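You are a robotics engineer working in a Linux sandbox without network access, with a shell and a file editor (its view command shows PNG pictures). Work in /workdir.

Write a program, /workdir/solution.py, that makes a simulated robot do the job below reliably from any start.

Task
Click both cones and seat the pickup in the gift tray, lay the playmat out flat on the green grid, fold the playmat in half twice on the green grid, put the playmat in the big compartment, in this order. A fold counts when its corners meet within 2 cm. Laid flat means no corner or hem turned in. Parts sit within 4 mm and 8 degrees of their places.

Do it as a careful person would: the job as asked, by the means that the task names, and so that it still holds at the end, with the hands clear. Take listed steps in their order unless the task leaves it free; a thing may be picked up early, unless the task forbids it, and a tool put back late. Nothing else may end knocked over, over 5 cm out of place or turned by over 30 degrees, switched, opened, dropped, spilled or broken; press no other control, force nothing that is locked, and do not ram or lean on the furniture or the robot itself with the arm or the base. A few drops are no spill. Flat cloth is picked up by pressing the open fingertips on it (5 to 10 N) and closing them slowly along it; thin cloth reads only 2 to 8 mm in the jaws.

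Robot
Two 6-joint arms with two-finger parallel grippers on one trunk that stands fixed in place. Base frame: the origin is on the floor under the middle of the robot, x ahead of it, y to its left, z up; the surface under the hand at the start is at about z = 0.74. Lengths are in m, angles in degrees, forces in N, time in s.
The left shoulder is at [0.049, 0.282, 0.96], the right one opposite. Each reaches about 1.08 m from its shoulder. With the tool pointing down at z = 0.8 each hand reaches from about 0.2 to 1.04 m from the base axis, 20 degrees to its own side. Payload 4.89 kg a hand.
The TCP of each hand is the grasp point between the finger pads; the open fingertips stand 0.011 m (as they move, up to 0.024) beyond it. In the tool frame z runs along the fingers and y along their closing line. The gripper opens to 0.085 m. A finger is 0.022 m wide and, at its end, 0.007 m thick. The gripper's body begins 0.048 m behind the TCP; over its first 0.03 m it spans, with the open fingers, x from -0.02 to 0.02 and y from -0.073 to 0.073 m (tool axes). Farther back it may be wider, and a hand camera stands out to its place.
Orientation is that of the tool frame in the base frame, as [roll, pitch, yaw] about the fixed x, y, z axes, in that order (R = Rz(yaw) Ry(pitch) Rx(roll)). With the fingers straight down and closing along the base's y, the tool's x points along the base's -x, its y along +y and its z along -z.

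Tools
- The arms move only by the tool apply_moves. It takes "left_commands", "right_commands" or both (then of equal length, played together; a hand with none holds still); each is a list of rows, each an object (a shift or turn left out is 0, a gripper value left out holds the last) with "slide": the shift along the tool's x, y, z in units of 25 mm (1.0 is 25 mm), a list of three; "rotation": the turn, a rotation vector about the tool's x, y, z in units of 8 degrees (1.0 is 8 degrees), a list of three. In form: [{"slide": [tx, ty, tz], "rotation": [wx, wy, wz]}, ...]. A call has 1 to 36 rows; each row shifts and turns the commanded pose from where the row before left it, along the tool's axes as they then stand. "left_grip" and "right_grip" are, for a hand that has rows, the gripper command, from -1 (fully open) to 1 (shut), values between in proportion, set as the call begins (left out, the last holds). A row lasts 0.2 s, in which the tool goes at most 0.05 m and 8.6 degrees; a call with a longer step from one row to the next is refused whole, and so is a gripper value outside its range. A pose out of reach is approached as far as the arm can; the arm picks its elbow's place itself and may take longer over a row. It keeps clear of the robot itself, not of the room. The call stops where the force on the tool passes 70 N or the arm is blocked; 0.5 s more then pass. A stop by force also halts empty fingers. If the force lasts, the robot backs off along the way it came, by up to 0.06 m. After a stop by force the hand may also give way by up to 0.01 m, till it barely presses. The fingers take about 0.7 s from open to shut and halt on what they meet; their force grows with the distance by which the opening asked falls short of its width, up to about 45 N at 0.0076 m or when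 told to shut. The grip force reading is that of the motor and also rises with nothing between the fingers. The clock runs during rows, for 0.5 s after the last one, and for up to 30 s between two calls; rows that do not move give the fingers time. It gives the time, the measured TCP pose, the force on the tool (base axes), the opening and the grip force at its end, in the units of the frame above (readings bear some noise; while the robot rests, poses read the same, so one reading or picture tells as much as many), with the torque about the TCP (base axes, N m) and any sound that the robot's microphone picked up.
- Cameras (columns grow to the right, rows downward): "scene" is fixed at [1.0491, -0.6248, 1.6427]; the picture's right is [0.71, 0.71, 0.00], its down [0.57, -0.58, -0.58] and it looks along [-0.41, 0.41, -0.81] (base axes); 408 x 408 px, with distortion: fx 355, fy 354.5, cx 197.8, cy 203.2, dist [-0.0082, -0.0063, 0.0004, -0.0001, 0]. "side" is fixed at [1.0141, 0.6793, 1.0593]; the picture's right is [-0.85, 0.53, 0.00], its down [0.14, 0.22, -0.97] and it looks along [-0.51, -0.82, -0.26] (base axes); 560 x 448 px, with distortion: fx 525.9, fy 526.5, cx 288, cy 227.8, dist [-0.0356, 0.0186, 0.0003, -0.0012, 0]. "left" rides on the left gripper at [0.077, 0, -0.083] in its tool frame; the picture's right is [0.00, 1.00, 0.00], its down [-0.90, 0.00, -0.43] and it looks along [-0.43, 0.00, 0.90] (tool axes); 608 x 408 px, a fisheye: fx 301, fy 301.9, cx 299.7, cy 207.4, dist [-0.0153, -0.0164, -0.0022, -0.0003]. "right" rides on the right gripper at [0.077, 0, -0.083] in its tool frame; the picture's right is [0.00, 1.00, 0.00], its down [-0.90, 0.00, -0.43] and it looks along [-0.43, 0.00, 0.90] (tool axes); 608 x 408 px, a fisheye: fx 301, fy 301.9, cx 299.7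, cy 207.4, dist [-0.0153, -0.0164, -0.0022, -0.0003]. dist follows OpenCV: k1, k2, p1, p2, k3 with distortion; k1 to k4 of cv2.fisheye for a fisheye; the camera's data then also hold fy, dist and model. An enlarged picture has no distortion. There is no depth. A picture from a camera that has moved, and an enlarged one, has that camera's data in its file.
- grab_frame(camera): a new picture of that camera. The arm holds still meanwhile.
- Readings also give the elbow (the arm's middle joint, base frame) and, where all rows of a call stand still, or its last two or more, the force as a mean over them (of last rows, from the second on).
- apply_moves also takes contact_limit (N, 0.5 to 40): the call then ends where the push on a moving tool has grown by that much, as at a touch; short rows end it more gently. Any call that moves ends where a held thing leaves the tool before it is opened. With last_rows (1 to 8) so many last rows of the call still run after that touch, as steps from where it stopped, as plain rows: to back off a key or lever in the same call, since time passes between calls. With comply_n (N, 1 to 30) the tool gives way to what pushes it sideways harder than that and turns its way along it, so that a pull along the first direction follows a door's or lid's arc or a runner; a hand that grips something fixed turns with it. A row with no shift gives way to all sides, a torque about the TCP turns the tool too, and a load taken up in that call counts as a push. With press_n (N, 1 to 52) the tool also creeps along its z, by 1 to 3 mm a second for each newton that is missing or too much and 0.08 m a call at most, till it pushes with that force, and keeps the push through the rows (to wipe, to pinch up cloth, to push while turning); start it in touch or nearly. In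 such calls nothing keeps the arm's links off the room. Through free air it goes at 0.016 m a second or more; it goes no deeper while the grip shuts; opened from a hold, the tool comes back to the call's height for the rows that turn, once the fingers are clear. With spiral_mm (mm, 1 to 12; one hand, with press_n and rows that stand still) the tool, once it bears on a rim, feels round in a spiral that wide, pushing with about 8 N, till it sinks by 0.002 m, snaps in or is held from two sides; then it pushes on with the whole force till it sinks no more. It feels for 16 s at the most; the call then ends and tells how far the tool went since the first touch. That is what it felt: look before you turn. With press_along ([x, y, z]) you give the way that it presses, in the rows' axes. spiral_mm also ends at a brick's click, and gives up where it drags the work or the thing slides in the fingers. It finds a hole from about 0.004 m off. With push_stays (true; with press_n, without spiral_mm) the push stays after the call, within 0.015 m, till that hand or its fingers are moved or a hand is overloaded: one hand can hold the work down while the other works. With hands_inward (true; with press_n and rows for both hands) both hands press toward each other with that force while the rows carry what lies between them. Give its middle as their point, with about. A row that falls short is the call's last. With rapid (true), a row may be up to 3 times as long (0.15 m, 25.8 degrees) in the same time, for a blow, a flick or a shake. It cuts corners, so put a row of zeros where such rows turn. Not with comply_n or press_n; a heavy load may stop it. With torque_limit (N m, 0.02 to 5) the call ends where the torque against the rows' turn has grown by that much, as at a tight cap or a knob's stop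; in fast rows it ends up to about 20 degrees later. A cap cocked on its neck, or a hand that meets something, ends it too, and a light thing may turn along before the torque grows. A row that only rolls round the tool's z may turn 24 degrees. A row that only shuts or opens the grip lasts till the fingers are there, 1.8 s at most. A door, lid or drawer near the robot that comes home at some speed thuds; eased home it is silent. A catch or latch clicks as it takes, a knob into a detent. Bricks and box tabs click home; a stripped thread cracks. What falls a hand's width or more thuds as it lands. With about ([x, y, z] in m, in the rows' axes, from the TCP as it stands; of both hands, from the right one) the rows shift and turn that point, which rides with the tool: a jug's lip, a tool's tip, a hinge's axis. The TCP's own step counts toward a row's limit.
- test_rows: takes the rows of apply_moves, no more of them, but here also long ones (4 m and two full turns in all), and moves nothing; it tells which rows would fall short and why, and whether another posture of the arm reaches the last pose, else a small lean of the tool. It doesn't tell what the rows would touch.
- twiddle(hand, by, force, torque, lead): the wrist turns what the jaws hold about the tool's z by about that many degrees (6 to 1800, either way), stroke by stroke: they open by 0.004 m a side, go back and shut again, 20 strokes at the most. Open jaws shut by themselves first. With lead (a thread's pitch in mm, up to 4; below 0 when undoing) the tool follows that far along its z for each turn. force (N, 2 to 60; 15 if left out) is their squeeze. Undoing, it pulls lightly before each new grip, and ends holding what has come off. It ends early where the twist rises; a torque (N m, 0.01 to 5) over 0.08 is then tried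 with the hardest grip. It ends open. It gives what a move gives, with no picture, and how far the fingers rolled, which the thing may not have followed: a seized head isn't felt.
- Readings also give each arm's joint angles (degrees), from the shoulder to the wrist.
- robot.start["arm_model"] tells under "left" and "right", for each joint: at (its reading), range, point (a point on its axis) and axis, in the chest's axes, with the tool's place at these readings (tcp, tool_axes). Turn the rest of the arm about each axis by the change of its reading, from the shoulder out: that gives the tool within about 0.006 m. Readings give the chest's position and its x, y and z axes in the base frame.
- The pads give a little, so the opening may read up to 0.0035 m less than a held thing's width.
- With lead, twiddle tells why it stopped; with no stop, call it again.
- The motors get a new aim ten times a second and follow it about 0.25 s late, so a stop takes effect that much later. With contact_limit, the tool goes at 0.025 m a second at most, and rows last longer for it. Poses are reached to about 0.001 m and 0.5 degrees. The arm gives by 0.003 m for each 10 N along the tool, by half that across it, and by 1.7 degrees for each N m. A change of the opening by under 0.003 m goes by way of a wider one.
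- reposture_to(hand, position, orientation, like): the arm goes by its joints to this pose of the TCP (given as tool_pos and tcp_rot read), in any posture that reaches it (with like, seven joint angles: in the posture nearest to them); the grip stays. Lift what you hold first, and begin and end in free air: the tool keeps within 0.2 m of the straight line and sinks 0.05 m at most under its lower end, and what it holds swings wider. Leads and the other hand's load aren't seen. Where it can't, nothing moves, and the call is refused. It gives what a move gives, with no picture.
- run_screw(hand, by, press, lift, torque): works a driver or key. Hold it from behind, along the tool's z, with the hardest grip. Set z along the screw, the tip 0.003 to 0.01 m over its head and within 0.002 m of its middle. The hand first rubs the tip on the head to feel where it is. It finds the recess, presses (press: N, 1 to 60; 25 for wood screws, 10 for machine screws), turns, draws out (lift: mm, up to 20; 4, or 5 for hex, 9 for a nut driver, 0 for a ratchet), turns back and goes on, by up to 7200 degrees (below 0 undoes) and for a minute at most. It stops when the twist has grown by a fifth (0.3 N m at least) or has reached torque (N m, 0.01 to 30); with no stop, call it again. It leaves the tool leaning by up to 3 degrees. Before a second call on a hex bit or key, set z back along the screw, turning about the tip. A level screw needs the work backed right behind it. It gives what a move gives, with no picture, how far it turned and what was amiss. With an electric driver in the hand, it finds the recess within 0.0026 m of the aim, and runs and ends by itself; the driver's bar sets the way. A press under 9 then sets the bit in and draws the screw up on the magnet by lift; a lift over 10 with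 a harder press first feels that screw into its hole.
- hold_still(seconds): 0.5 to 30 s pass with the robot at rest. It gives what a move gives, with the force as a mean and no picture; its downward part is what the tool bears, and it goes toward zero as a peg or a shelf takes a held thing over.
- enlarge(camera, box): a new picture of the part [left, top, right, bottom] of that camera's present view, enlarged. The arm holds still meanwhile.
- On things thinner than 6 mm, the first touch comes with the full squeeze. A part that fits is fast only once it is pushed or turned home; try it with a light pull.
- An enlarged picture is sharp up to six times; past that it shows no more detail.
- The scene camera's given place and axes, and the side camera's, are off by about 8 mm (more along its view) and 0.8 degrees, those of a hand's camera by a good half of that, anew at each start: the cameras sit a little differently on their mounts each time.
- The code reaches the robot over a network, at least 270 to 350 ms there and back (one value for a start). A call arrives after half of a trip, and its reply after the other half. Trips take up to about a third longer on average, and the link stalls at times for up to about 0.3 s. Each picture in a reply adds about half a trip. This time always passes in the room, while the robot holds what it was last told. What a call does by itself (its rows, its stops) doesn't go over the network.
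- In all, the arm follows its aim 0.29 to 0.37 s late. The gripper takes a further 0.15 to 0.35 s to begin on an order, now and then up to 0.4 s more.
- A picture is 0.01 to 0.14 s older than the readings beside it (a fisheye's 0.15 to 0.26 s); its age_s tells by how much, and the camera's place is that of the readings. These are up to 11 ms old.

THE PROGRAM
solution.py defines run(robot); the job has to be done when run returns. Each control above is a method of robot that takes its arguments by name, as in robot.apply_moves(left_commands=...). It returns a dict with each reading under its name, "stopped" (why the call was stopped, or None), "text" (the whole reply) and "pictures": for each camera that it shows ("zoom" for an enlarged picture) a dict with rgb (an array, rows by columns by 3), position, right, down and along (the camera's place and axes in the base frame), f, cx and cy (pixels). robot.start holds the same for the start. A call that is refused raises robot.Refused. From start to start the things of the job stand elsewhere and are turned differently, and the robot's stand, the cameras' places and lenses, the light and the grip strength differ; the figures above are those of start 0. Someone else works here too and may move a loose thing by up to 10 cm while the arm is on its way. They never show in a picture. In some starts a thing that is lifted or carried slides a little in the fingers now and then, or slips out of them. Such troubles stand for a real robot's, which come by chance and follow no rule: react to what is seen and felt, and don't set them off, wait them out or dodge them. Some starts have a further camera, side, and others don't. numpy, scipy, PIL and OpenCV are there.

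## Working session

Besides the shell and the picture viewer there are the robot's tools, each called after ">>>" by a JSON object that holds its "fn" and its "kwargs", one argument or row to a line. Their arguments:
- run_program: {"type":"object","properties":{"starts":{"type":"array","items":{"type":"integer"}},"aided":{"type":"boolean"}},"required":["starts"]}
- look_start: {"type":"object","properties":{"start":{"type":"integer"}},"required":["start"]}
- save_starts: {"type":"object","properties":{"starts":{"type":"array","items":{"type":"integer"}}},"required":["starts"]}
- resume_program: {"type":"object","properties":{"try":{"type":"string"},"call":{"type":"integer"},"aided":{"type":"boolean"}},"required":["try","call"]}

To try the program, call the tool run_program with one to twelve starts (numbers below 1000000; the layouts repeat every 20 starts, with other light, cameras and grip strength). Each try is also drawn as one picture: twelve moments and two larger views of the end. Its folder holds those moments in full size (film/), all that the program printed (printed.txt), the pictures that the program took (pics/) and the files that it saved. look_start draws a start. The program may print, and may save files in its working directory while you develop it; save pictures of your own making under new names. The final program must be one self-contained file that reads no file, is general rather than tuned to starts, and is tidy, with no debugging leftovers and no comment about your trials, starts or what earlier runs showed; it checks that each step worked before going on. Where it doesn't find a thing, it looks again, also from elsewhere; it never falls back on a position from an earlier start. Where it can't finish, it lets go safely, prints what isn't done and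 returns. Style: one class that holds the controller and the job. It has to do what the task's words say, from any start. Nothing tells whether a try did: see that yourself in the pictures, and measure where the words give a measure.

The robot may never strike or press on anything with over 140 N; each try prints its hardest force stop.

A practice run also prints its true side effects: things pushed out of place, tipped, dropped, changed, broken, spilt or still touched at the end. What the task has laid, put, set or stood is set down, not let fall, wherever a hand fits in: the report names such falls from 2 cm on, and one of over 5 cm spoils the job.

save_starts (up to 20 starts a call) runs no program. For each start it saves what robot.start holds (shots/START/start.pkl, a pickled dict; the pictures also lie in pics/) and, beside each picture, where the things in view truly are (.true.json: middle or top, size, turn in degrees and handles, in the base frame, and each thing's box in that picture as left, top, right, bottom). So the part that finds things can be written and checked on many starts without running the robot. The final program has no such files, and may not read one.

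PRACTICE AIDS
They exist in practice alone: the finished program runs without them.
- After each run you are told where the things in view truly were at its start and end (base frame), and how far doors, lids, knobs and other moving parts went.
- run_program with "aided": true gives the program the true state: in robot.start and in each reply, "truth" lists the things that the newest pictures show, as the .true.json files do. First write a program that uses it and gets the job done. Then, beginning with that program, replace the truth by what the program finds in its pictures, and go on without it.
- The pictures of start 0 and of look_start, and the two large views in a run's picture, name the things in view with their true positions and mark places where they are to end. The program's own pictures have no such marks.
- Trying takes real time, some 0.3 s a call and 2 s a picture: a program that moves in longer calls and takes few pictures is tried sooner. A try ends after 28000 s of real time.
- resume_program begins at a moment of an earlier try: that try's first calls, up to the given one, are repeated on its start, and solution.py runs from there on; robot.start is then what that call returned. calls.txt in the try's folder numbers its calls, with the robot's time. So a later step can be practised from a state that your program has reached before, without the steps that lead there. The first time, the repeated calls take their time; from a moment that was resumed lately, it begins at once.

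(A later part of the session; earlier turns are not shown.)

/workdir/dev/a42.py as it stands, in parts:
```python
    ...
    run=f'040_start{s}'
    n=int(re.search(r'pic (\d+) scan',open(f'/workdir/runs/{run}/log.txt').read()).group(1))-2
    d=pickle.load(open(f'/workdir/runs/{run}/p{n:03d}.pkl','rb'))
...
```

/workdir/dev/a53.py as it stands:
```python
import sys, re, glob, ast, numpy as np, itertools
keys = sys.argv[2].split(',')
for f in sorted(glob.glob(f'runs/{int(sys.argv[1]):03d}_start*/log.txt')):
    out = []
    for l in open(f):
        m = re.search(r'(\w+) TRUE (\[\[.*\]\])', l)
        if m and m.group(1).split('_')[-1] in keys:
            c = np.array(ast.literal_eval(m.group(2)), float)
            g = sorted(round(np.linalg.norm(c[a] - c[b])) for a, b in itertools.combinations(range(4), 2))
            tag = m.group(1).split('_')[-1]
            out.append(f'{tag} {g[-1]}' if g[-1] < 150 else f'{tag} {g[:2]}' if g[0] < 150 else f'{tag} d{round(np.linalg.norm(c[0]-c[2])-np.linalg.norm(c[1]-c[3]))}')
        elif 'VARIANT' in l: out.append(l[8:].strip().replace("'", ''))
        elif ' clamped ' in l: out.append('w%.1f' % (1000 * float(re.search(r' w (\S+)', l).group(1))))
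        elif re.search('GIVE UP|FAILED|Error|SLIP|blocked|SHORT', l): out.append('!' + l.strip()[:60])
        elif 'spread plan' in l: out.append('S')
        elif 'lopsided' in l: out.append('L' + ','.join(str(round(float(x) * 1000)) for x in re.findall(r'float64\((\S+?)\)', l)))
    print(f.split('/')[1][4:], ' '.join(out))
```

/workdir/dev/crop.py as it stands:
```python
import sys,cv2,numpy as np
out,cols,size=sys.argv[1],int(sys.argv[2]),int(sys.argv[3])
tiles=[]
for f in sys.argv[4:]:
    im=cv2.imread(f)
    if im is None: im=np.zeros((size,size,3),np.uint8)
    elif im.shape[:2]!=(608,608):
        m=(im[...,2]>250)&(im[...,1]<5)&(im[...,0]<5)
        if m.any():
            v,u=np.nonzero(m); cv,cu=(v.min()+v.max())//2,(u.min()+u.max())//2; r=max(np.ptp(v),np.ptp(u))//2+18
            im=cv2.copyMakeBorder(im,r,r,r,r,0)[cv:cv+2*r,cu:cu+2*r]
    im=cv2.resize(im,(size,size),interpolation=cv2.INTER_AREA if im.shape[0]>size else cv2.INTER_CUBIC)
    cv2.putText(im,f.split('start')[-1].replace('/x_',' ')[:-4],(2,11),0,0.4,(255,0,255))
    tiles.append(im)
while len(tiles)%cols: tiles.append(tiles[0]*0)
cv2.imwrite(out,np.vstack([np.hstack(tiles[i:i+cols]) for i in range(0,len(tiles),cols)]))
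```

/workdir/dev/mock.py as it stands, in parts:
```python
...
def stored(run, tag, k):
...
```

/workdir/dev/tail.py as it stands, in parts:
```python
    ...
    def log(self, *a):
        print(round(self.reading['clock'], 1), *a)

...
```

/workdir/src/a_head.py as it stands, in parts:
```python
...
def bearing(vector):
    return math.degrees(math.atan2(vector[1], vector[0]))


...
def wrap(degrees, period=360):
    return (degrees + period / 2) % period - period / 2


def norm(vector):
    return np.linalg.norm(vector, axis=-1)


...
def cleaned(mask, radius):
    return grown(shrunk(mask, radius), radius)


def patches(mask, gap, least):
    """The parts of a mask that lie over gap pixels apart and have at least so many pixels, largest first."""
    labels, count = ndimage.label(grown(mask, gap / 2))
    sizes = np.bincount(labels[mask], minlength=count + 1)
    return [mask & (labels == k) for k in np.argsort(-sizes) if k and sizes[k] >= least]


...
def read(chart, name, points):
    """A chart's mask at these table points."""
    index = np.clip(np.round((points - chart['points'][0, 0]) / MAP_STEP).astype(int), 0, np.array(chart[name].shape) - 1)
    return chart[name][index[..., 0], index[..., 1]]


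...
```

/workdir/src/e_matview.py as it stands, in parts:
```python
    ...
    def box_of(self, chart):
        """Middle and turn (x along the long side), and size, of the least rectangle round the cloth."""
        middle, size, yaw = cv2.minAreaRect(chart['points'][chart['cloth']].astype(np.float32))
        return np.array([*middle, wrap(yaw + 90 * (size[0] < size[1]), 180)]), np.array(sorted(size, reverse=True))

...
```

```bash
cd /workdir; cat runs/047_start22/log.txt | cut -c1-220 | sed -n '/STATE rigid/,$p' | head -120; cat start0/pics/000_scene.true.json 2>/dev/null | head -c 3000; ls start0/pics shots/0 shots/0/pics
```

```text
STATE rigid call 69 clock 128.3 wall 389
139.5 wall right [0.6235, -0.5566, 0.7829, -18.5996, -0.0647, -0.5058] F [-0.3, 1.4, -1.1] w 0.0027 gf 33.1 []
141.9 slid right [0.6242, -0.6227, 0.7834, -18.6, -0.1914, -0.5687] F [-0.7, 0.3, 0.6] w 0.0027 gf 32.2 []
158.3 heap (array([0.83432275, 0.20450234, 5.94688129]), False)
158.3 heap (array([0.83249998, 0.21149999, 0.        ]), True)
171.0 heap left [0.8299, 0.1469, 0.7849, 86.9999, 0.0946, -0.1051] F [-1.3, 1.5, -0.3] w 0.004 gf 10.4 []
176.8 towed left [0.4272, -0.1303, 0.7824, -0.0, 0.0, -0.1] F [0.9, -0.4, 0.3] w 0.0034 gf 9.3 []
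183.6 call 92 pic 36 scan TRUE [[674, 60, 5], [480, -131, 1], [533, -156, 1], [749, -86, 1]] 0.5
     gaps {'AB': 272, 'AC': 258, 'AD': 164, 'BC': 59, 'BD': 273, 'CD': 227}
STATE scan0 call 92 clock 183.6 wall 756
183.6 flatness [ 0.575 -0.109 32.619] [0.349 0.182] 0.472 [0.059 0.06  0.022 0.   ] -0.001 -0.007
183.6 spread plan 0.51 27 0 (False, -0.011, np.float64(216.6212723925747)) {-1: array([ 0.702, -0.096]), 1: array([0.641, 0.009])}
183.6 rub [[[0.724, -0.085], [0.789, -0.184]], [[0.666, 0.035], [0.664, 0.064]]] {'left': array([26.,  0.,  0.]), 'right': array([26.,  0.,  0.])}
197.1 rubbed left [0.6646, 0.0631, 0.7661, 26.1, -0.0, -0.0] F [0.3, -3.2, 4.1] w 0.0025 gf 0.0 []
197.1 rubbed right [0.7894, -0.1832, 0.7656, 26.0998, 0.1356, 0.1778] F [-1.9, 1.9, 3.5] w 0.0028 gf 0.4 []
202.2 call 100 pic 38 scan TRUE [[661, 90, 4], [498, -130, 1], [570, -197, 1], [799, -159, 1]] 0.69
     gaps {'AB': 274, 'AC': 301, 'AD': 285, 'BC': 98, 'BD': 302, 'CD': 232}
STATE scan1 call 100 clock 202.2 wall 864
202.2 flatness [ 0.591 -0.119 28.56 ] [0.336 0.293] 0.673 [0.061 0.054 0.02  0.012] -0.001 -0.012
202.2 spread plan 0.14 28 0 (False, -0.011, np.float64(128.29045450215713)) {-1: array([ 0.754, -0.165]), 1: array([0.641, 0.035])}
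220.9 pinched left [0.6404, 0.0345, 0.7725, -74.6005, 0.3423, -0.1132] F [0.9, -0.2, 0.2] w 0.0024 gf 16.2 []
220.9 pinched right [0.7542, -0.1648, 0.7714, -54.1002, -0.1983, 0.1034] F [0.0, 0.0, 0.5] w 0.002 gf 29.5 []
227.7 stretched 0.116 left [0.3884, -0.0063, 1.1465, -90.2001, -0.0997, 0.1003] F [0.5, -1.2, 0.2] w 0.0024 gf 15.4 ["stopped in row 1 (left hand): the force on the tool changed by as much as was asked; the commanded pos
227.7 stretched 0.116 right [0.3921, -0.2424, 1.1483, -90.0005, -0.1, 0.6] F [-0.3, 0.9, 0.5] w 0.002 gf 28.9 ["stopped in row 1 (left hand): the force on the tool changed by as much as was asked; the commanded pose now 
230.9 call 110 pic 38 03_down TRUE [[332, 25, 188], [316, -21, -81], [315, -223, -121], [339, -260, 153]] 0.16
     gaps {'AB': 273, 'AC': 397, 'AD': 287, 'BC': 206, 'BD': 335, 'CD': 278}
251.2 call 120 pic 40 scan TRUE [[746, 34, 5], [453, -73, 1], [481, -300, 1], [791, -254, 1]] 0.81
     gaps {'AB': 312, 'AC': 426, 'AD': 292, 'BC': 229, 'BD': 383, 'CD': 313}
STATE scan2 call 120 clock 251.2 wall 1310
251.2 flatness [ 0.612 -0.138  8.45 ] [0.322 0.305] 0.795 [0.051 0.037 0.059 0.038] -0.0 -0.02
251.2 spread plan 0.74 5 0 (False, -0.011, np.float64(171.19237796608317)) {-1: array([ 0.734, -0.246]), 1: array([ 0.71 , -0.007])}
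271.8 pinched left [0.7097, -0.008, 0.7724, -86.1, 0.0136, -0.1995] F [0.7, -0.3, 0.0] w 0.0032 gf 32.6 []
271.8 pinched right [0.7342, -0.2458, 0.7735, -85.1998, -0.1909, -0.1164] F [-1.0, 1.0, 1.5] w 0.0021 gf 37.3 []
278.4 stretched 0.122 left [0.3909, -0.0008, 1.1488, -90.3, 0.0026, 0.5] F [0.1, -1.9, 0.0] w 0.0032 gf 32.6 ["stopped in row 1 (left hand): the force on the tool changed by as much as was asked; the commanded pose now l
278.4 stretched 0.122 right [0.3876, -0.2483, 1.1469, -89.8, -0.0017, 0.5] F [-0.3, 2.7, -1.5] w 0.0021 gf 37.0 ["stopped in row 1 (left hand): the force on the tool changed by as much as was asked; the commanded pose no
281.6 call 130 pic 40 05_down TRUE [[330, 33, 149], [338, -21, -76], [338, -296, -55], [325, -245, 117]] 0.11
     gaps {'AB': 232, 'AC': 387, 'AD': 280, 'BC': 276, 'BD': 296, 'CD': 180}
302.9 call 140 pic 42 scan TRUE [[769, 31, 7], [479, -41, 8], [535, -327, 1], [756, -255, 1]] 0.8
     gaps {'AB': 299, 'AC': 428, 'AD': 286, 'BC': 292, 'BD': 350, 'CD': 232}
STATE scan3 call 140 clock 302.9 wall 1791
302.9 flatness [  0.648  -0.148 -80.858] [0.317 0.306] 0.8 [0.032 0.06  0.056 0.055] -0.001 0.005
302.9 spread plan 0.71 -256 -360 (False, -0.011, np.float64(28.32944041815628)) {-1: array([ 0.749, -0.02 ]), 1: array([ 0.516, -0.076])}
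318.3 pinched left [0.516, -0.0746, 0.7723, 10.8001, 0.117, -0.0795] F [0.4, -0.4, 0.1] w 0.0019 gf 36.2 []
318.3 pinched right [0.7494, -0.0207, 0.7716, 17.999, -0.1617, -0.4731] F [-0.1, 0.5, -0.5] w 0.0024 gf 36.2 []
327.7 stretched 0.139 left [0.3889, 0.016, 1.1476, -90.1003, -0.1996, 0.2003] F [0.8, -2.7, -0.3] w 0.0019 gf 36.5 ["stopped in row 2 (left hand): the force on the tool changed by as much as was asked; the commanded pose
327.7 stretched 0.139 right [0.3884, -0.2662, 1.1476, -89.8, 0.1, 0.0003] F [-0.4, 4.1, 0.6] w 0.002 gf 35.4 ["stopped in row 2 (left hand): the force on the tool changed by as much as was asked; the commanded pose now l
331.3 call 150 pic 42 07_down TRUE [[340, -311, 112], [331, 30, 91], [331, 37, -122], [318, -240, -100]] 0.14
     gaps {'AB': 342, 'AC': 419, 'AD': 225, 'BC': 213, 'BD': 331, 'CD': 278}
351.8 call 160 pic 44 scan TRUE [[724, -314, 6], [722, 35, 9], [475, 61, 1], [461, -288, 1]] 0.88
     gaps {'AB': 349, 'AC': 450, 'AD': 264, 'BC': 248, 'BD': 415, 'CD': 349}
STATE scan4 call 160 clock 351.8 wall 2244
351.8 flatness [ 0.593 -0.127 88.657] [0.37  0.282] 0.87 [0.059 0.04  0.061 0.055] 0.014 -0.005
351.8 tauten 0.048 1 2 0.034
351.8 rub [[[0.707, 0.014], [0.741, 0.011]], [[0.492, 0.036], [0.469, 0.038]]] {'left': array([-96.,   0.,   0.]), 'right': array([84.,  0.,  0.])}
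364.1 rubbed left [0.4683, 0.0381, 0.7657, -95.8002, 0.0793, -0.2091] F [2.4, -0.7, 2.4] w 0.002 gf 0.0 []
364.1 rubbed right [0.7396, 0.0099, 0.7657, 84.4002, 0.119, 0.1893] F [-2.6, 0.5, 3.8] w 0.0033 gf 0.0 []
370.0 call 168 pic 46 scan TRUE [[724, -310, 6], [749, 34, 9], [458, 62, 1], [460, -290, 1]] 0.95
     gaps {'AB': 345, 'AC': 457, 'AD': 265, 'BC': 292, 'BD': 434, 'CD': 352}
STATE scan5 call 168 clock 370.0 wall 2318
370.0 flatness [ 0.593 -0.121 85.145] [0.356 0.303] 0.935 [0.061 0.055 0.061 0.055] 0.022 -0.009
370.0 tauten 0.034 0 3 0.023
370.0 rub [[[0.709, -0.287], [0.727, -0.289]], [[0.481, -0.267], [0.456, -0.264]]] {'left': array([-95.,   0.,   0.]), 'right': array([85.,  0.,  0.])}
382.4 rubbed left [0.4573, -0.2648, 0.7657, -95.2997, -0.308, -0.0719] F [1.9, 0.9, 2.7] w 0.0018 gf 0.1 []
382.4 rubbed right [0.7268, -0.2886, 0.7658, 84.6998, -0.1899, 0.118] F [-2.6, 0.1, 3.8] w 0.0017 gf 0.2 []
388.2 call 176 pic 48 scan TRUE [[736, -315, 3], [748, 33, 9], [458, 62, 1], [442, -287, 1]] 0.98
     gaps {'AB': 348, 'AC': 468, 'AD': 295, 'BC': 292, 'BD': 443, 'CD': 349}
STATE scan6 call 176 clock 388.2 wall 2391
388.2 flatness [ 0.594 -0.126 87.406] [0.366 0.309] 0.977 [0.06  0.054 0.066 0.057] 0.022 -0.005
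388.2 tauten 0.016 1 3 0.025
388.2 rub [[[0.732, 0.013], [0.743, 0.024]], [[0.465, -0.265], [0.454, -0.277]]] {'left': array([-44.,   0.,   0.]), 'right': array([-44.,   0.,   0.])}
399.6 rubbed left [0.7422, 0.0228, 0.7657, -43.7997, 0.0059, -0.2828] F [-1.1, -1.5, 3.6] w 0.0024 gf 0.2 []
399.6 rubbed right [0.4524, -0.2776, 0.7657, -43.8, 0.1384, 0.1444] F [0.6, 0.4, 3.7] w 0.0029 gf 0.2 []
404.5 call 184 pic 50 scan TRUE [[731, -309, 3], [755, 41, 9], [464, 62, 1], [440, -286, 1]] 0.96
     gaps {'AB': 351, 'AC': 457, 'AD': 292, 'BC': 292, 'BD': 454, 'CD': 349}
STATE scan7 call 184 clock 404.5 wall 2451
404.5 flatness [ 0.598 -0.121 85.066] [0.356 0.303] 0.957 [0.06  0.059 0.066 0.057] 0.022 -0.012
404.5 tauten 0.009 2 3 -0.0
404.5 call 184 pic 50 flat TRUE [[731, -309, 3], [755, 41, 9], [464, 62, 1], [440, -286, 1]] 0.96
404.5 fold plan 86 (-0.01, np.float64(7.572014507797292))
420.5 pinched left [0.4679, -0.1124, 0.7717, -3.8, 0.0066, 0.0998] F [-0.1, -0.4, -0.8] w 0.0022 gf 34.7 []
420.5 pinched right [0.7158, -0.1289, 0.7717, -4.0002, 0.1137, 0.1925] F [-0.7, -0.2, 0.2] w 0.0025 gf 30.4 []
422.5 call 192 pic 50 12_tent TRUE [[732, -287, 3], [749, 19, 9], [458, 44, 1], [438, -263, 1]] 0.87
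     gaps {'AB': 307, 'AC': 430, 'AD': 295, 'BC': 292, 'BD': 420, 'CD': 308}
422.5 lopsided {1: np.float64(0.0030000000000000027), -1: np.float64(0.0)} [0.0022, 0.0025]
428.0 call 196 pic 52 13_hang TRUE [[714, -225, 18], [704, -209, 25], [416, -221, 23], [419, -222, 26]] 0.09
     gaps {'AB': 20, 'AC': 298, 'AD': 295, 'BC': 288, 'BD': 285, 'CD': 4}
433.4 call 198 pic 52 14_laid TRUE [[714, -188, 8], [707, -182, 1], [416, -183, 1], [420, -184, 3]] 0.5
     gaps {'AB': 12, 'AC': 298, 'AD': 294, 'BC': 291, 'BD': 287, 'CD': 5}
438.1 call 201 pic 52 15_free TRUE [[714, -188, 8], [707, -182, 1], [416, -183, 1], [420, -184, 3]] 0.5
     gaps {'AB': 12, 'AC': 298, 'AD': 294, 'BC': 291, 'BD': 287, 'CD': 5}
447.2 call 207 pic 54 fold1 TRUE [[714, -188, 8], [707, -182, 1], [416, -183, 1], [420, -184, 3]] 0.5
     gaps {'AB': 12, 'AC': 298, 'AD': 294, 'BC': 291, 'BD': 287, 'CD': 5}
STATE fold1 call 207 clock 447.2 wall 2704
447.2 misses {-1: np.float64(-0.058931962121494263), 1: np.float64(-0.048632111590308724)}
447.2 rub [[[0.468, -0.161], [0.407, -0.141]], [[0.457, -0.033], [0.407, -0.013]]] {'left': array([  5., -10.,  -1.]), 'right': array([ 5., 10.,  1.])}
459.3 rubbed left [0.4076, -0.0113, 0.7658, 4.6827, -9.8505, -1.0085] F [0.8, 0.1, 6.5] w 0.0031 gf 0.1 []
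459.3 rubbed right [0.4084, -0.1451, 0.7678, 4.4087, 9.8784, 0.6608] F [0.2, 0.3, 1.0] w 0.003 gf 0.0 []
464.0 call 215 pic 56 slid TRUE [[650, -193, 8], [644, -186, 1], [356, -161, -7], [359, -162, -3]] 0.5
     gaps {'AB': 12, 'AC': 296, 'AD': 293, 'BC': 289, 'BD': 286, 'CD': 5}
464.0 misses {-1: np.float64(0.005091410333100621), 1: np.float64(-0.002350719594693851)}
464.0 rub [[[0.404, -0.137], [0.41, -0.137]], [[0.411, -0.01], [0.407, -0.01]]] {'left': array([ -3., -10.,   1.]), 'right': array([-3., 10., -1.])}
474.1 rubbed left [0.4071, -0.0057, 0.7667, -3.5822, -10.1675, 0.838] F [-0.2, 0.2, 1.0] w 0.0019 gf 0.0 []
474.1 rubbed right [0.4094, -0.141, 0.7671, -3.1, 9.9854, -0.5408] F [0.3, -0.3, 2.0] w 0.0023 gf 0.1 []
478.8 call 223 pic 58 slid TRUE [[650, -193, 8], [644, -186, 1], [357, -162, -6], [361, -163, -3]] 0.51
     gaps {'AB': 12, 'AC': 295, 'AD': 291, 'BC': 288, 'BD': 284, 'CD': 5}
478.8 misses {-1: np.float64(0.0051577283621260794), 1: np.float64(-0.002804834743737772)}
478.8 rub [[[0.404, -0.139], [0.41, -0.139]], [[0.412, -0.01], [0.407, -0.01]]] {'left': array([ -4., -10.,   1.]), 'right': array([-4., 10., -1.])}
488.7 rubbed left [0.4088, -0.0071, 0.7668, -3.2914, -9.7781, 0.663] F [1.1, 0.0, 3.4] w 0.0037 gf 0.0 []
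488.7 rubbed right [0.4115, -0.1425, 0.7675, -3.7353, 10.1046, -0.2568] F [-0.6, -0.5, 2.9] w 0.0034 gf 0.1 []
493.4 call 231 pic 60 slid TRUE [[651, -193, 8], [644, -186, 1], [358, -163, -5], [361, -164, -2]] 0.51
     gaps {'AB': 12, 'AC': 295, 'AD': 292, 'BC': 287, 'BD': 284, 'CD': 4}
493.4 stance {'left': (42, 8), 'right': (34, 8)} {'left': np.float64(-0.030926984875557756), 'right': np.float64(-0.14288123619241327)}
514.9 clamped left [0.3625, -0.0277, 0.7628, -93.1321, -8.9897, -41.7983] F [1.3, 0.1, 3.1] w 0.0038 gf 12.0 []
514.9 clamped right [0.3646, -0.1461, 0.7659, 92.2733, 8.5963, -34.2145] F [1.0, -0.1, 6.6] w 0.0024 gf 36.6 []
521.0 call 244 pic 64 mid TRUE [[656, -190, 8], [651, -183, 1], [602, -182, 102], [602, -181, 101]] 0.25
     gaps {'AB': 11, 'AC': 109, 'AD': 108, 'BC': 112, 'BD': 111, 'CD': 1}
521.0 far {1: [-7.0, -1.0], -1: [4.0, 4.0]} [ 0.6529 -0.1906]
524.6 call 247 pic 66 mid TRUE [[657, -190, 8], [651, -183, 1], [635, -183, 62], [635, -183, 60]] 0.25
     gaps {'AB': 12, 'AC': 59, 'AD': 57, 'BC': 63, 'BD': 61, 'CD': 2}
524.6 far {1: [-0.0, 0.0], -1: [-1.0, 1.0]} [ 0.6568 -0.1864]
shots/0:
pics
start.pkl

shots/0/pics:
000_left.json
000_left.png
000_left.true.json
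000_right.json
000_right.png
000_right.true.json
000_scene.json
000_scene.png
000_scene.true.json
000_side.json
000_side.png
000_side.true.json

start0/pics:
000_left.json
000_left.png
000_right.json
000_right.png
000_scene.json
000_scene.png
000_side.json
000_side.png
```

```bash
cd /workdir; cat dev/t25.py; echo ------; cat dev/t24.py; python3 dev/a53.py 47 flat,fold1,fold2,twisted,end; grep -h "stow plan" runs/047_start*/log.txt
```

```text
exec(open('/workdir/dev/mock.py').read())
import glob
for d in sorted(glob.glob('/workdir/runs/047_start*')):
    run = d.split('/')[-1]
    for k in (0, -1):
        j, ch = stored(run, 'scan', k)
        h, s, v = np.moveaxis(ch['hsv'], -1, 0)
        m = cleaned(ch['cloth'] & (h > 170) & (h < 222) & (s > 0.22) & (v > 0.55), 3)
        road = ch['cloth'] & ~grown(ch['lime'], 4) & ~grown(m, 4)
        p = patches(m, 2, 100)
        print(run, k, [(q.sum(), np.median(ch['hsv'][q], 0).round(2).tolist()) for q in p[:2]], 'road', np.median(ch['hsv'][road], 0).round(2), (ch['points'][p[0]].mean(0) - ch['points'][ch['cloth']].mean(0)).round(3) if p else None)
------
exec(open('/workdir/dev/mock.py').read())
j, ch = stored('046_start24', 'fold2', 0)
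mocked(j); j.scan = lambda *a: ch
V.update(twist=1, over3=0.022, offset=0.015)
print(j.stow(ch))
j, ch = stored('041_start20', 'scan', -1)
mocked(j); print(j.tauten(ch))
start20 {twist: 0, over3: 0.034, offset: -0.015} S S flat d2 L-4,7 fold1 [4, 11] w3.1 w3.0 fold2 9 w13.6 end 58
start22 {twist: 1, over3: 0.022, offset: 0.015} S S S S flat d3 L3,0 fold1 [5, 12] w3.8 w2.4 fold2 12 twisted 11 w4.1 end 26
start23 {twist: 0, over3: 0.044, offset: -0.015} S S flat d-2 L-2,2 fold1 [3, 12] w3.3 w2.8 fold2 11 w7.0 end 19
start24 {twist: 1, over3: 0.028, offset: 0.015} S S flat d-2 L-1,6 fold1 [2, 10] w3.0 w2.7 fold2 10 twisted 11 w4.2 end 10
start26 {twist: 0, over3: 0.034, offset: -0.015} S S flat d1 L-4,9 fold1 [3, 7] w3.1 w2.7 fold2 12 !463.4 SLIP stopped in row 4 (right hand): the held thing lef w6.0 end 29
start27 {twist: 1, over3: 0.022, offset: 0.015} S S flat d0 L-1,5 fold1 [4, 7] w3.1 w3.4 fold2 11 twisted 11 w3.8 end 16
start28 {twist: 0, over3: 0.044, offset: -0.015} !123.3 SLIP stopped in row 7 (right hand): the held thing lef S S S !336.8 SHORT [  0.487  -0.27    0.796 -90.069   0.      0.    !336.8 SHORT [ 0.716 -0.27   0.796 89.931  0.     0.   ] righ flat d-5 L4,4 fold1 [14, 28] w3.4 w4.7 fold2 22 w7.6 end 28
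start29 {twist: 1, over3: 0.028, offset: 0.015} S S flat d-3 L-2,6 fold1 [3, 11] w3.7 w2.9 fold2 16 twisted 18 w6.9 end 21
start33 {twist: 0, over3: 0.034, offset: -0.015} S S flat d1 L1,5 fold1 [5, 8] w2.8 w3.0 fold2 10 w11.0 end 42
start36 {twist: 1, over3: 0.022, offset: 0.015} S S S S S !343.8 SHORT [  0.538  -0.167   0.796 -90.396   0.      0.    !343.8 SHORT [ 0.744 -0.168  0.796 89.604  0.     0.   ] righ flat d-4 L4,-8 fold1 [7, 12] w2.9 w3.1 fold2 27 twisted 27 w4.0 end 37
start38 {twist: 0, over3: 0.044, offset: -0.015} S S flat d-3 L1,5 fold1 [4, 10] w2.9 w2.7 fold2 10 w10.5 end 48
start39 {twist: 1, over3: 0.028, offset: 0.015} S S flat d-8 L2,-23 L1,6 fold1 [4, 6] w3.5 w3.5 fold2 10 twisted 10 w5.2 end 26
442.9 stow plan (np.float64(199.19339103028656), np.float64(19.193391030286534), 1)
588.4 stow plan (np.float64(341.4118855272966), np.float64(-18.58811447270341), -1)
417.8 stow plan (np.float64(164.87240573923378), np.float64(-15.127594260766216), 1)
447.9 stow plan (np.float64(211.12835424304066), np.float64(31.12835424304069), 1)
445.9 stow plan (np.float64(329.0741994018372), np.float64(-30.925800598162823), -1)
433.5 stow plan (np.float64(20.24885766837936), np.float64(20.248857668379358), -1)
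566.0 stow plan (np.float64(344.9309303396868), np.float64(-15.069069660313176), -1)
471.2 stow plan (np.float64(396.9600975759545), np.float64(36.96009757595448), -1)
498.1 stow plan (np.float64(342.47823245285355), np.float64(-17.521767547146453), -1)
599.8 stow plan (np.float64(369.093214250977), np.float64(9.093214250976985), -1)
427.8 stow plan (np.float64(373.3546635268359), np.float64(13.354663526835907), -1)
643.4 stow plan (np.float64(366.78985664653544), np.float64(6.789856646535441), -1)
```

```bash
cd /workdir; for s in 20 23 24 26 28 36 39; do echo "== $s"; grep -E "flatness|spread plan|tauten|stretched .* left" runs/047_start$s/log.txt | cut -c1-130 | sed 's/left \[.*//; s/(False.*//; s/(True.*//'; done
```

```text
== 20
181.9 flatness [ 0.567 -0.094 26.4  ] [0.336 0.185] 0.422 [ 0.066  0.059  0.032 -0.001] -0.001 -0.013
181.9 spread plan 0.33 26 0 
199.9 flatness [ 0.599 -0.119 26.034] [0.323 0.304] 0.639 [0.066 0.059 0.029 0.015] -0.001 -0.003
199.9 spread plan 0.07 26 0 
226.6 stretched 0.123 
249.9 flatness [ 0.629 -0.126  0.595] [0.319 0.311] 0.866 [0.052 0.04  0.059 0.059] 0.008 -0.021
249.9 tauten 0.051 2 3 0.008
268.8 flatness [ 0.629 -0.122  0.   ] [0.36  0.307] 0.953 [0.062 0.044 0.059 0.059] 0.023 -0.001
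268.8 tauten 0.032 0 1 0.024
286.6 flatness [ 0.625 -0.124  0.202] [0.363 0.31 ] 0.994 [0.061 0.057 0.06  0.059] 0.022 -0.003
286.6 tauten 0.007 1 2 0.015
302.5 flatness [ 0.627 -0.123  1.202] [0.361 0.305] 0.988 [0.062 0.058 0.06  0.058] 0.023 -0.0
302.5 tauten 0.004 0 3 0.001
== 23
168.4 flatness [ 0.666  0.021 32.005] [0.328 0.191] 0.411 [0.067 0.055 0.02  0.   ] -0.001 -0.013
168.4 spread plan 0.26 29 0 
186.8 flatness [ 0.698 -0.02  28.179] [0.323 0.302] 0.615 [0.067 0.054 0.    0.018] -0.001 -0.003
186.8 spread plan 0.07 28 0 
213.4 stretched 0.123 
236.2 flatness [ 0.733 -0.033  1.631] [0.318 0.309] 0.852 [0.054 0.039 0.059 0.059] 0.018 -0.016
236.2 tauten 0.052 2 3 0.011
253.3 flatness [ 0.733 -0.027  1.909] [0.36  0.306] 0.927 [0.062 0.039 0.059 0.059] 0.015 -0.002
253.3 tauten 0.043 0 1 0.033
270.6 flatness [ 0.726 -0.033  2.603] [0.367 0.306] 0.979 [0.063 0.055 0.06  0.059] 0.022 -0.002
270.6 tauten 0.011 1 2 0.018
285.9 flatness [ 0.729 -0.031  2.667] [0.361 0.304] 0.97 [0.062 0.058 0.06  0.058] 0.023 0.005
285.9 tauten 0.008 0 3 -0.003
== 24
188.4 flatness [ 0.567 -0.003 35.923] [0.344 0.188] 0.456 [0.064 0.058 0.021 0.006] -0.001 -0.006
188.4 spread plan 0.45 28 0 
206.2 flatness [ 0.597 -0.028 27.46 ] [0.325 0.301] 0.677 [0.066 0.057 0.02  0.013] -0.001 -0.004
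206.2 spread plan 0.07 27 0 
228.0 stretched 0.123 
250.9 flatness [ 0.613 -0.018 -3.749] [0.33  0.314] 0.872 [0.056 0.043 0.06  0.059] 0.018 -0.026
250.9 tauten 0.056 2 3 0.013
267.9 flatness [ 0.617 -0.015 -3.089] [0.367 0.307] 0.955 [0.062 0.047 0.061 0.057] 0.02 -0.002
267.9 tauten 0.024 1 3 0.029
283.2 flatness [ 0.611 -0.013 -4.764] [0.36  0.302] 0.961 [0.063 0.058 0.06  0.058] 0.022 -0.011
283.2 tauten 0.008 0 3 -0.005
== 26
200.1 flatness [ 0.619 -0.046 26.745] [0.329 0.198] 0.481 [ 0.062  0.061  0.019 -0.001] -0.001 -0.015
200.1 spread plan 0.42 27 0 
218.4 flatness [ 0.65  -0.072 25.844] [0.321 0.304] 0.709 [0.067 0.059 0.017 0.015] -0.001 -0.004
218.4 spread plan 0.06 26 0 
240.6 stretched 0.123 
262.9 flatness [ 0.68  -0.081  2.63 ] [0.318 0.311] 0.855 [0.057 0.039 0.059 0.057] 0.019 -0.014
262.9 tauten 0.055 2 3 0.011
280.5 flatness [ 0.687 -0.079  3.468] [0.366 0.304] 0.934 [0.061 0.039 0.059 0.058] 0.018 0.001
280.5 tauten 0.041 0 1 0.03
297.4 flatness [ 0.681 -0.08   3.291] [0.368 0.306] 0.985 [0.063 0.054 0.061 0.059] 0.024 0.003
297.4 tauten 0.011 1 2 0.02
312.0 flatness [ 0.681 -0.078  3.209] [0.361 0.305] 0.98 [0.064 0.057 0.061 0.059] 0.023 0.009
312.0 tauten 0.005 0 3 0.003
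== 28
248.9 flatness [ 0.557 -0.08  23.806] [0.341 0.232] 0.451 [ 0.066  0.06   0.024 -0.001] -0.001 -0.013
248.9 spread plan 0.48 -69 0 
266.7 flatness [ 0.552 -0.085 22.312] [0.349 0.247] 0.521 [ 0.066  0.059  0.058 -0.001] -0.001 -0.005
266.7 spread plan 0.65 -68 0 
292.3 stretched 0.150 
314.9 flatness [  0.585  -0.129 -84.533] [0.366 0.264] 0.821 [0.043 0.05  0.065 0.049] -0.001 -0.004
314.9 spread plan 0.26 -270 -360 
331.6 flatness [  0.591  -0.125 -89.554] [0.357 0.301] 0.909 [0.045 0.05  0.065 0.056] -0.001 -0.015
331.6 tauten 0.034 1 2 0.016
364.1 flatness [  0.597  -0.131 -89.132] [0.365 0.296] 0.942 [0.045 0.056 0.066 0.054] -0.001 -0.007
364.1 tauten 0.028 1 2 0.014
380.9 flatness [  0.599  -0.132 -89.113] [0.369 0.3  ] 0.965 [0.054 0.056 0.064 0.055] -0.001 -0.004
380.9 tauten 0.012 1 3 0.019
394.9 flatness [  0.599  -0.129 -90.   ] [0.361 0.299] 0.942 [0.054 0.056 0.064 0.057] 0.01 -0.01
394.9 tauten 0.016 1 2 -0.007
== 36
177.1 flatness [ 0.636 -0.004 38.933] [0.348 0.188] 0.478 [0.046 0.06  0.032 0.008] -0.001 -0.01
177.1 spread plan 0.34 28 0 
195.7 flatness [ 0.646  0.002 41.634] [0.348 0.202] 0.494 [0.047 0.052 0.032 0.008] -0.001 -0.017
195.7 spread plan 0.14 27 0 
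213.8 flatness [ 0.653  0.002 40.328] [0.35  0.206] 0.504 [0.047 0.053 0.033 0.008] -0.001 -0.021
213.8 spread plan 0.17 26 0 
240.6 stretched 0.081 
265.6 flatness [ 0.65  -0.034 -1.83 ] [0.366 0.216] 0.678 [0.02  0.055 0.058 0.023] -0.001 -0.029
265.6 spread plan 0.52 -88 0 
296.2 stretched 0.152 
320.1 flatness [ 0.656 -0.03  88.103] [0.365 0.248] 0.798 [0.058 0.047 0.044 0.059] 0.004 -0.007
320.1 spread plan 0.22 87 0 
338.1 flatness [ 0.649 -0.014 88.594] [0.36  0.297] 0.879 [0.063 0.049 0.045 0.059] -0.001 -0.026
338.1 tauten 0.06 0 3 0.001
377.5 flatness [ 0.648 -0.014 88.254] [0.359 0.298] 0.881 [0.064 0.05  0.044 0.058] -0.001 -0.026
377.5 tauten 0.058 0 3 0.002
395.1 flatness [ 0.644 -0.015 89.002] [0.368 0.302] 0.954 [0.064 0.052 0.059 0.056] -0.001 -0.021
395.1 tauten 0.014 1 3 0.023
410.4 flatness [ 0.645 -0.017 88.264] [0.364 0.3  ] 0.959 [0.063 0.058 0.059 0.057] 0.009 -0.021
410.4 tauten 0.007 1 2 -0.0
== 39
219.8 flatness [ 0.659 -0.087 31.357] [0.338 0.183] 0.406 [0.066 0.061 0.016 0.   ] -0.001 -0.003
219.8 spread plan 0.37 31 0 
237.9 flatness [ 0.703 -0.118 30.136] [0.317 0.306] 0.617 [0.067 0.055 0.012 0.01 ] -0.001 -0.0
237.9 spread plan 0.57 29 0 
264.8 stretched 0.123 
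287.1 flatness [ 0.728 -0.133 -0.417] [0.316 0.316] 0.855 [0.059 0.043 0.061 0.047] 0.022 -0.022
287.1 tauten 0.069 2 3 0.024
304.2 flatness [ 0.731 -0.13   1.838] [0.36  0.308] 0.917 [0.062 0.044 0.06  0.046] 0.022 -0.003
304.2 tauten 0.06 0 1 0.049
321.2 flatness [ 0.724 -0.136  3.003] [0.37  0.307] 0.981 [0.064 0.056 0.059 0.046] 0.021 -0.004
321.2 tauten 0.024 1 3 0.03
336.6 flatness [ 0.722 -0.129  1.42 ] [0.359 0.3  ] 0.942 [0.066 0.059 0.059 0.046] 0.022 -0.004
336.6 tauten 0.023 2 3 -0.003
353.1 flatness [ 0.72  -0.128  1.863] [0.362 0.301] 0.958 [0.067 0.061 0.059 0.046] 0.022 -0.004
370.9 flatness [ 0.711 -0.12   1.863] [0.361 0.301] 0.957 [0.067 0.061 0.058 0.054] 0.023 -0.013
405.6 flatness [ 0.717 -0.122  5.343] [0.333 0.309] 0.887 [0.061 0.048 0.059 0.054] 0.023 -0.013
405.6 tauten 0.043 2 3 0.001
423.4 flatness [ 0.718 -0.118  5.194] [0.363 0.305] 0.966 [0.066 0.055 0.059 0.053] 0.024 -0.009
423.4 tauten 0.028 0 1 0.002
439.5 flatness [ 0.717 -0.123  5.711] [0.364 0.309] 0.993 [0.066 0.058 0.06  0.053] 0.023 0.001
439.5 tauten 0.008 0 3 0.006
457.5 flatness [ 0.716 -0.122  5.379] [0.363 0.308] 0.994 [0.066 0.059 0.059 0.054] 0.023 -0.001
457.5 tauten 0.007 0 1 0.003
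```

```bash
cd /workdir; cat > dev/t27.py <<'EOF'
exec(open('/workdir/dev/mock.py').read())
import glob, ast
for d in sorted(glob.glob('/workdir/runs/047_start*')):
    run = d.split('/')[-1]
    n = len(re.findall(r'pic (\d+) scan', open(d + '/log.txt').read()))
    out = []
    for k in range(n):
        j, ch = stored(run, 'scan', k)
        h, s, v = np.moveaxis(ch['hsv'], -1, 0)
        m = cleaned(ch['cloth'] & (h > 170) & (h < 222) & (s > 0.25) & (v > 0.55), 3)
        p = patches(m, 2, 100)
        f, size = j.box_of(ch)
        if not p: out.append('none'); continue
        off = ch['points'][p[0]].mean(0) - ch['points'][ch['cloth']].mean(0)
        out.append('%d/%d@%d(%d)' % (p[0].sum(), norm(off) * 1000, bearing(off), wrap(bearing(off) - f[2], 180)))
    print(run, ' '.join(out))
EOF
python3 dev/t27.py
```

```text
047_start20 none 1613/104@-153(0) 2993/43@-175(3) 3001/59@-171(8) 3019/64@-174(4) 2983/64@-176(1)
047_start22 none 2033/93@-161(-10) 3011/48@178(-10) 3051/32@-153(-72) 3079/64@76(-11) 2972/57@88(3) 3047/62@89(1) 2980/59@86(1)
047_start23 none 1717/105@-143(8) 2893/41@-174(3) 2903/55@-167(10) 2894/63@-174(3) 2834/62@-176(1)
047_start24 311/96@-157(-13) 1193/94@-154(-1) 2964/45@176(0) 2966/60@-177(5) 2889/63@177(1)
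047_start26 373/100@-155(-2) 2106/98@-153(0) 3039/42@-174(2) 3041/56@-168(7) 3061/64@-173(3) 2982/63@-174(1)
047_start27 129/102@-157(-2) 1455/107@-150(4) 3040/49@-178(5) 3051/59@-175(6) 3007/64@179(3)
047_start28 1302/108@-163(-7) 1577/99@-165(-8) 2827/70@-64(20) 2903/71@-74(15) 2908/66@-79(9) 2966/65@-80(8) 2852/62@-86(3)
047_start29 none 1527/102@-158(-1) 2998/44@-173(6) 2988/57@-179(-1) 3007/64@-175(4) 2906/62@-177(0)
047_start33 680/101@-154(-4) 1775/99@-152(-1) 2995/43@178(2) 2960/60@-176(6) 2938/63@-179(3) 2880/62@178(2)
047_start36 1672/102@-173(-32) 1713/98@-173(-35) 1786/98@-176(-37) 2916/68@146(-31) 3049/71@-63(28) 3001/70@-71(19) 3000/70@-71(19) 2995/62@-82(8) 2965/62@-87(3)
047_start38 356/98@-160(-14) 1654/100@-156(0) 2945/47@177(0) 2917/61@-176(5) 2901/63@179(2)
047_start39 none 1739/109@-147(2) 2791/41@-174(5) 2796/54@-166(11) 2790/65@-174(2) 2621/61@-178(0) 2578/61@-177(1) 2580/61@-176(1) 2538/49@-171(2) 2608/61@-171(3) 2738/63@-171(3) 2722/63@-171(3)
```

```bash
cd /workdir; ls runs/047_start36/x_*scan* runs/047_start28/x_*scan* | head -20; python3 dev/crop.py /tmp/m.png 4 420 $(ls runs/047_start36/x_*scan* | head -4) $(ls runs/047_start28/x_*scan* | head -2) $(ls runs/047_start22/x_*scan* | sed -n 2,3p); grep -E "rub" runs/047_start36/log.txt | head -6 | cut -c1-200
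```

```text
runs/047_start28/x_01_scan.png
runs/047_start28/x_02_scan.png
runs/047_start28/x_04_scan.png
runs/047_start28/x_05_scan.png
runs/047_start28/x_10_scan.png
runs/047_start28/x_11_scan.png
runs/047_start28/x_12_scan.png
runs/047_start36/x_01_scan.png
runs/047_start36/x_02_scan.png
runs/047_start36/x_03_scan.png
runs/047_start36/x_05_scan.png
runs/047_start36/x_07_scan.png
runs/047_start36/x_08_scan.png
runs/047_start36/x_13_scan.png
runs/047_start36/x_14_scan.png
runs/047_start36/x_15_scan.png
177.1 rub [[[0.777, 0.015], [0.841, -0.08]], [[0.709, 0.148], [0.714, 0.165]]] {'left': array([27.,  0.,  0.]), 'right': array([27.,  0.,  0.])}
190.6 rubbed left [0.7157, 0.1646, 0.7668, 27.3, -0.2666, -0.1376] F [-0.5, -0.8, 4.1] w 0.0024 gf 0.2 []
190.6 rubbed right [0.8404, -0.0818, 0.7641, 27.1001, 0.1346, -0.0435] F [-1.8, 3.5, 5.4] w 0.0029 gf 0.1 []
195.7 rub [[[0.778, 0.018], [0.842, -0.08]], [[0.708, 0.163], [0.718, 0.169]]] {'left': array([26.,  0.,  0.]), 'right': array([26.,  0.,  0.])}
208.7 rubbed left [0.7171, 0.1684, 0.7669, 25.6995, 0.0501, 0.3571] F [-1.4, -0.9, 4.1] w 0.0021 gf 0.1 []
208.7 rubbed right [0.8422, -0.0799, 0.7643, 26.0995, 0.1814, 0.3116] F [-0.8, 2.6, 3.9] w 0.0037 gf 0.0 []
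```

View /tmp/m.png

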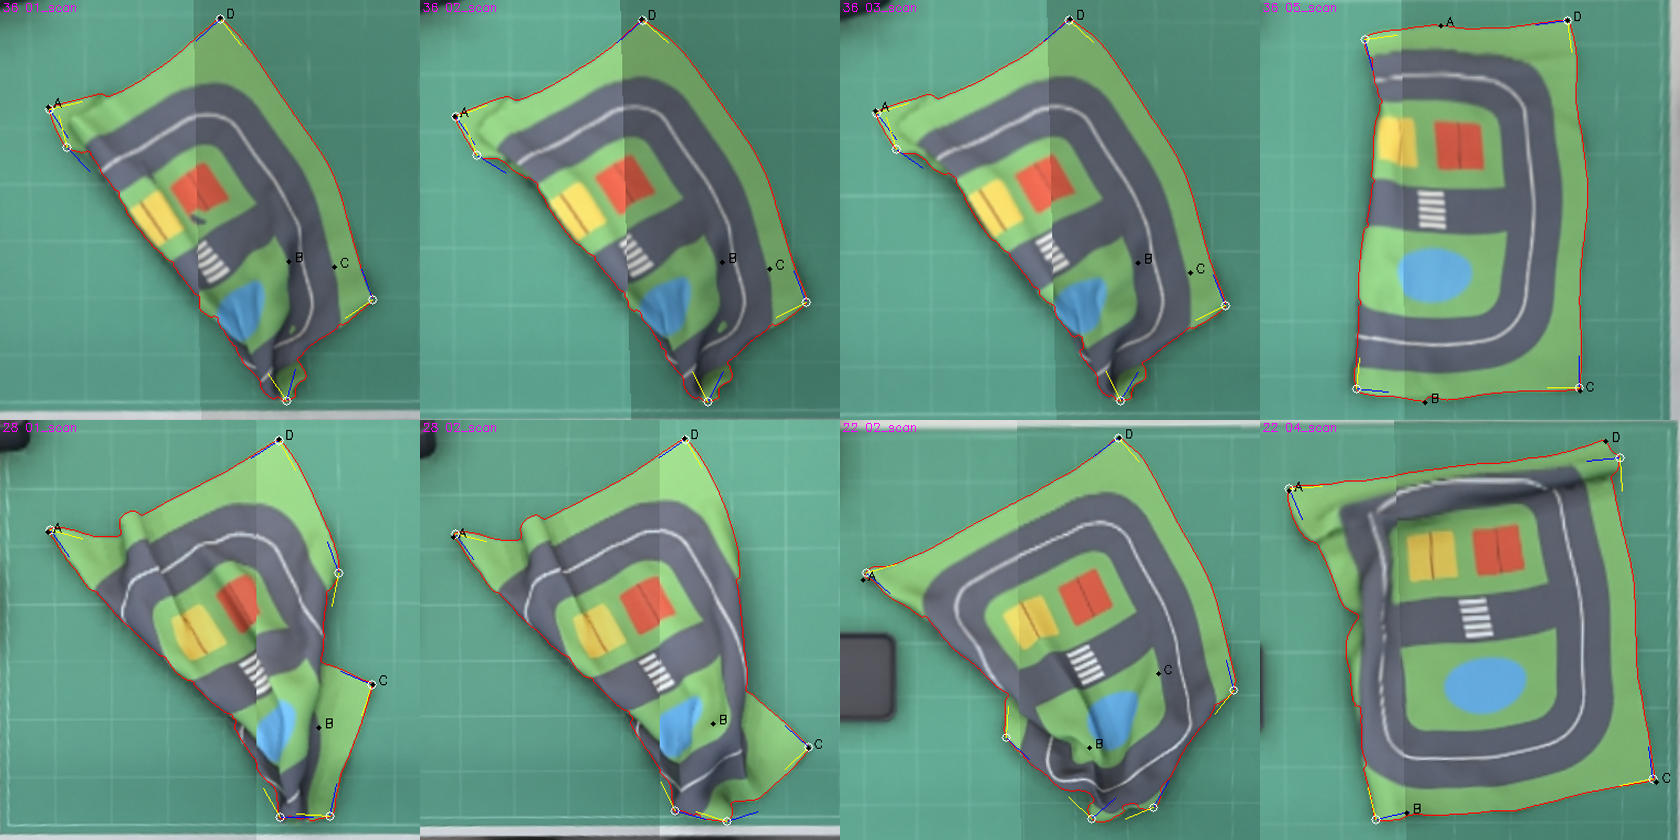

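```bash
cd /workdir; for s in 24 27 29 39; do echo "== $s"; sed -n '/STATE fold2/,$p' runs/047_start$s/log.txt | grep -vE "gaps|STATE" | cut -c1-190; done; python3 dev/crop.py /tmp/m.png 6 280 runs/047_start*/x_99_end.png
```

```text
== 24
419.4 steered right [0.511, -0.0466, 0.7592, -89.8997, -0.1996, -0.2003] F [1.5, -0.6, 7.1] w 0.0712 gf 2.6 []
424.9 call 218 pic 65 twisted TRUE [[433, 38, 3], [436, 28, 1], [437, 34, 6], [429, 31, 3]] 0.28
424.9 misses {-1: np.float64(-0.09367500169897425), 1: np.float64(-0.08324479480351982)}
438.4 steered right [0.4157, -0.0503, 0.7592, -3.1001, 0.1053, 0.0944] F [0.8, -0.3, 7.0] w 0.0709 gf 1.3 []
443.6 call 227 pic 67 slid TRUE [[356, 43, -13], [358, 33, -15], [357, 39, -4], [353, 36, -15]] 0.27
443.6 misses {-1: np.float64(-0.001529830839829438), 1: np.float64(-0.00014293093888717578)}
447.9 stow plan (np.float64(211.12835424304066), np.float64(31.12835424304069), 1)
447.9 stance {'right': (42, 0)} {'right': np.float64(-0.031698712560272735)}
466.9 clamped right [0.3616, -0.0313, 0.766, 89.8394, -0.2306, -42.9995] F [2.1, -0.5, 10.2] w 0.0042 gf 38.9 []
471.3 call 240 pic 68 24_carried TRUE [[468, 37, 231], [457, 20, 226], [494, 39, 233], [490, 35, 237]] 0.08
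476.9 call 242 pic 68 25_over TRUE [[644, -418, 234], [646, -436, 230], [668, -399, 237], [666, -405, 241]] 0.09
482.1 laid [[0.502, -0.504, 0.024], [0.51, -0.51, 0.021], [0.509, -0.5, 0.034], [0.507, -0.506, 0.033]]
STOW True
491.4 call 248 pic 69 end TRUE [[493, -506, 7], [500, -513, 5], [498, -505, 9], [494, -512, 8]] 0.28
wall 2688 Wed Dec 23 00:50:39 2026
== 27
401.1 steered right [0.5611, -0.145, 0.7591, -89.9998, -0.1, -0.2] F [1.6, 0.5, 7.5] w 0.071 gf 2.7 []
407.1 call 198 pic 60 twisted TRUE [[481, -63, 2], [485, -68, 1], [489, -60, 6], [479, -64, 4]] 0.27
407.1 misses {-1: np.float64(-0.08478059911901853), 1: np.float64(-0.07254672258823863)}
422.0 steered right [0.4729, -0.1298, 0.759, -4.0002, -0.2065, -0.0858] F [2.1, -0.6, 7.2] w 0.0708 gf 2.2 []
428.1 call 207 pic 62 slid TRUE [[410, -39, -4], [415, -45, -7], [417, -36, 5], [408, -40, -3]] 0.29
428.1 misses {-1: np.float64(-0.0012360663212536704), 1: np.float64(-0.0004543348634486466)}
433.5 stow plan (np.float64(20.24885766837936), np.float64(20.248857668379358), -1)
433.5 stance {'right': (42, 0)} {'right': np.float64(-0.11345557903616875)}
452.9 clamped right [0.4124, -0.113, 0.7635, 89.7611, -0.0674, -42.5] F [1.7, 0.0, 5.5] w 0.0038 gf 41.4 []
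457.7 call 220 pic 63 23_carried TRUE [[507, -44, 228], [499, -57, 222], [513, -41, 226], [508, -46, 232]] 0.1
463.5 call 222 pic 63 24_over TRUE [[501, -517, 228], [501, -527, 223], [505, -512, 225], [503, -519, 232]] 0.1
469.0 laid [[0.697, -0.437, 0.024], [0.684, -0.446, 0.029], [0.695, -0.432, 0.018], [0.701, -0.436, 0.024]]
STOW True
483.4 wall right [0.6014, -0.4301, 0.7803, 20.0001, 0.1282, -0.0598] F [-1.3, 0.8, -0.7] w 0.0033 gf 37.4 []
486.8 slid right [0.6013, -0.241, 0.7801, 20.1, 0.0687, -0.1878] F [1.2, -0.4, 1.5] w 0.0028 gf 36.8 []
492.7 call 234 pic 64 end TRUE [[712, -241, 10], [704, -251, 11], [709, -238, 5], [715, -240, 7]] 0.29
wall 2760 Wed Dec 23 00:51:33 2026
== 29
440.6 steered right [0.4612, -0.0902, 0.7591, -89.8005, 0.201, -0.2993] F [1.7, 0.9, 6.8] w 0.0717 gf 1.8 []
446.3 call 214 pic 65 twisted TRUE [[376, -16, 1], [377, -26, 1], [387, -12, 6], [378, -16, 4]] 0.27
446.3 misses {-1: np.float64(-0.09830646424981726), 1: np.float64(-0.07772508230807396)}
460.9 steered right [0.3662, -0.0827, 0.7591, -6.5003, -0.1446, -0.3861] F [2.4, -0.4, 7.3] w 0.0714 gf 1.6 []
466.4 call 223 pic 67 slid TRUE [[306, 13, -17], [308, 2, -19], [312, 16, 1], [305, 13, -8]] 0.27
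466.4 misses {-1: np.float64(-0.00175017183152415), 1: np.float64(-0.0023555902567442555)}
471.2 stow plan (np.float64(396.9600975759545), np.float64(36.96009757595448), -1)
471.2 stance {'right': (42, 0)} {'right': np.float64(-0.05803947677286363)}
491.8 clamped right [0.3108, -0.0582, 0.7623, 89.8385, -0.2283, -42.0995] F [0.5, 0.4, 3.1] w 0.0069 gf 5.1 []
496.4 call 237 pic 68 26_carried TRUE [[427, 14, 241], [407, -41, 190], [437, 18, 234], [431, 14, 239]] 0.1
503.4 call 239 pic 68 27_over TRUE [[493, -553, 239], [509, -609, 187], [499, -544, 232], [496, -550, 238]] 0.09
508.8 laid [[0.653, -0.434, 0.028], [0.625, -0.504, 0.02], [0.648, -0.432, 0.019], [0.653, -0.434, 0.026]]
STOW True
518.7 call 245 pic 69 end TRUE [[661, -428, 9], [659, -442, 21], [654, -429, 5], [661, -429, 7]] 0.27
wall 2983 Wed Dec 23 00:53:59 2026
== 39
612.1 steered right [0.6099, -0.0956, 0.7597, -89.7, 0.2, 0.001] F [1.3, 0.6, 7.6] w 0.0702 gf 2.3 []
618.5 call 315 pic 88 twisted TRUE [[531, -12, 2], [533, -18, 1], [537, -17, 8], [528, -17, 3]] 0.27
618.5 misses {-1: np.float64(-0.09075292097575971), 1: np.float64(-0.07997906863516047)}
632.6 steered right [0.5148, -0.08, 0.7592, -3.0997, 0.1889, -0.2105] F [1.9, -1.1, 7.8] w 0.0715 gf 2.0 []
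638.2 call 324 pic 90 slid TRUE [[457, 13, -13], [465, 4, -18], [459, 7, 0], [455, 7, -13]] 0.27
638.2 misses {-1: np.float64(-0.0010709049965776929), 1: np.float64(-0.0009271077645195414)}
643.4 stow plan (np.float64(366.78985664653544), np.float64(6.789856646535441), -1)
643.4 stance {'right': (42, 0)} {'right': np.float64(-0.06363761807815488)}
662.3 clamped right [0.4602, -0.063, 0.764, 89.7821, 0.1668, -42.9005] F [1.5, 0.4, 6.3] w 0.0052 gf 21.1 []
666.7 call 337 pic 91 38_carried TRUE [[573, 12, 228], [554, -12, 220], [581, 8, 224], [575, 7, 231]] 0.09
672.5 call 339 pic 91 39_over TRUE [[616, -465, 232], [601, -492, 223], [625, -467, 228], [619, -470, 235]] 0.09
677.9 laid [[0.815, -0.441, 0.02], [0.793, -0.451, 0.035], [0.817, -0.444, 0.015], [0.821, -0.446, 0.021]]
STOW True
686.4 call 345 pic 92 end TRUE [[824, -438, 9], [812, -451, 24], [826, -444, 5], [830, -442, 7]] 0.27
wall 3301 Wed Dec 23 01:00:38 2026
```

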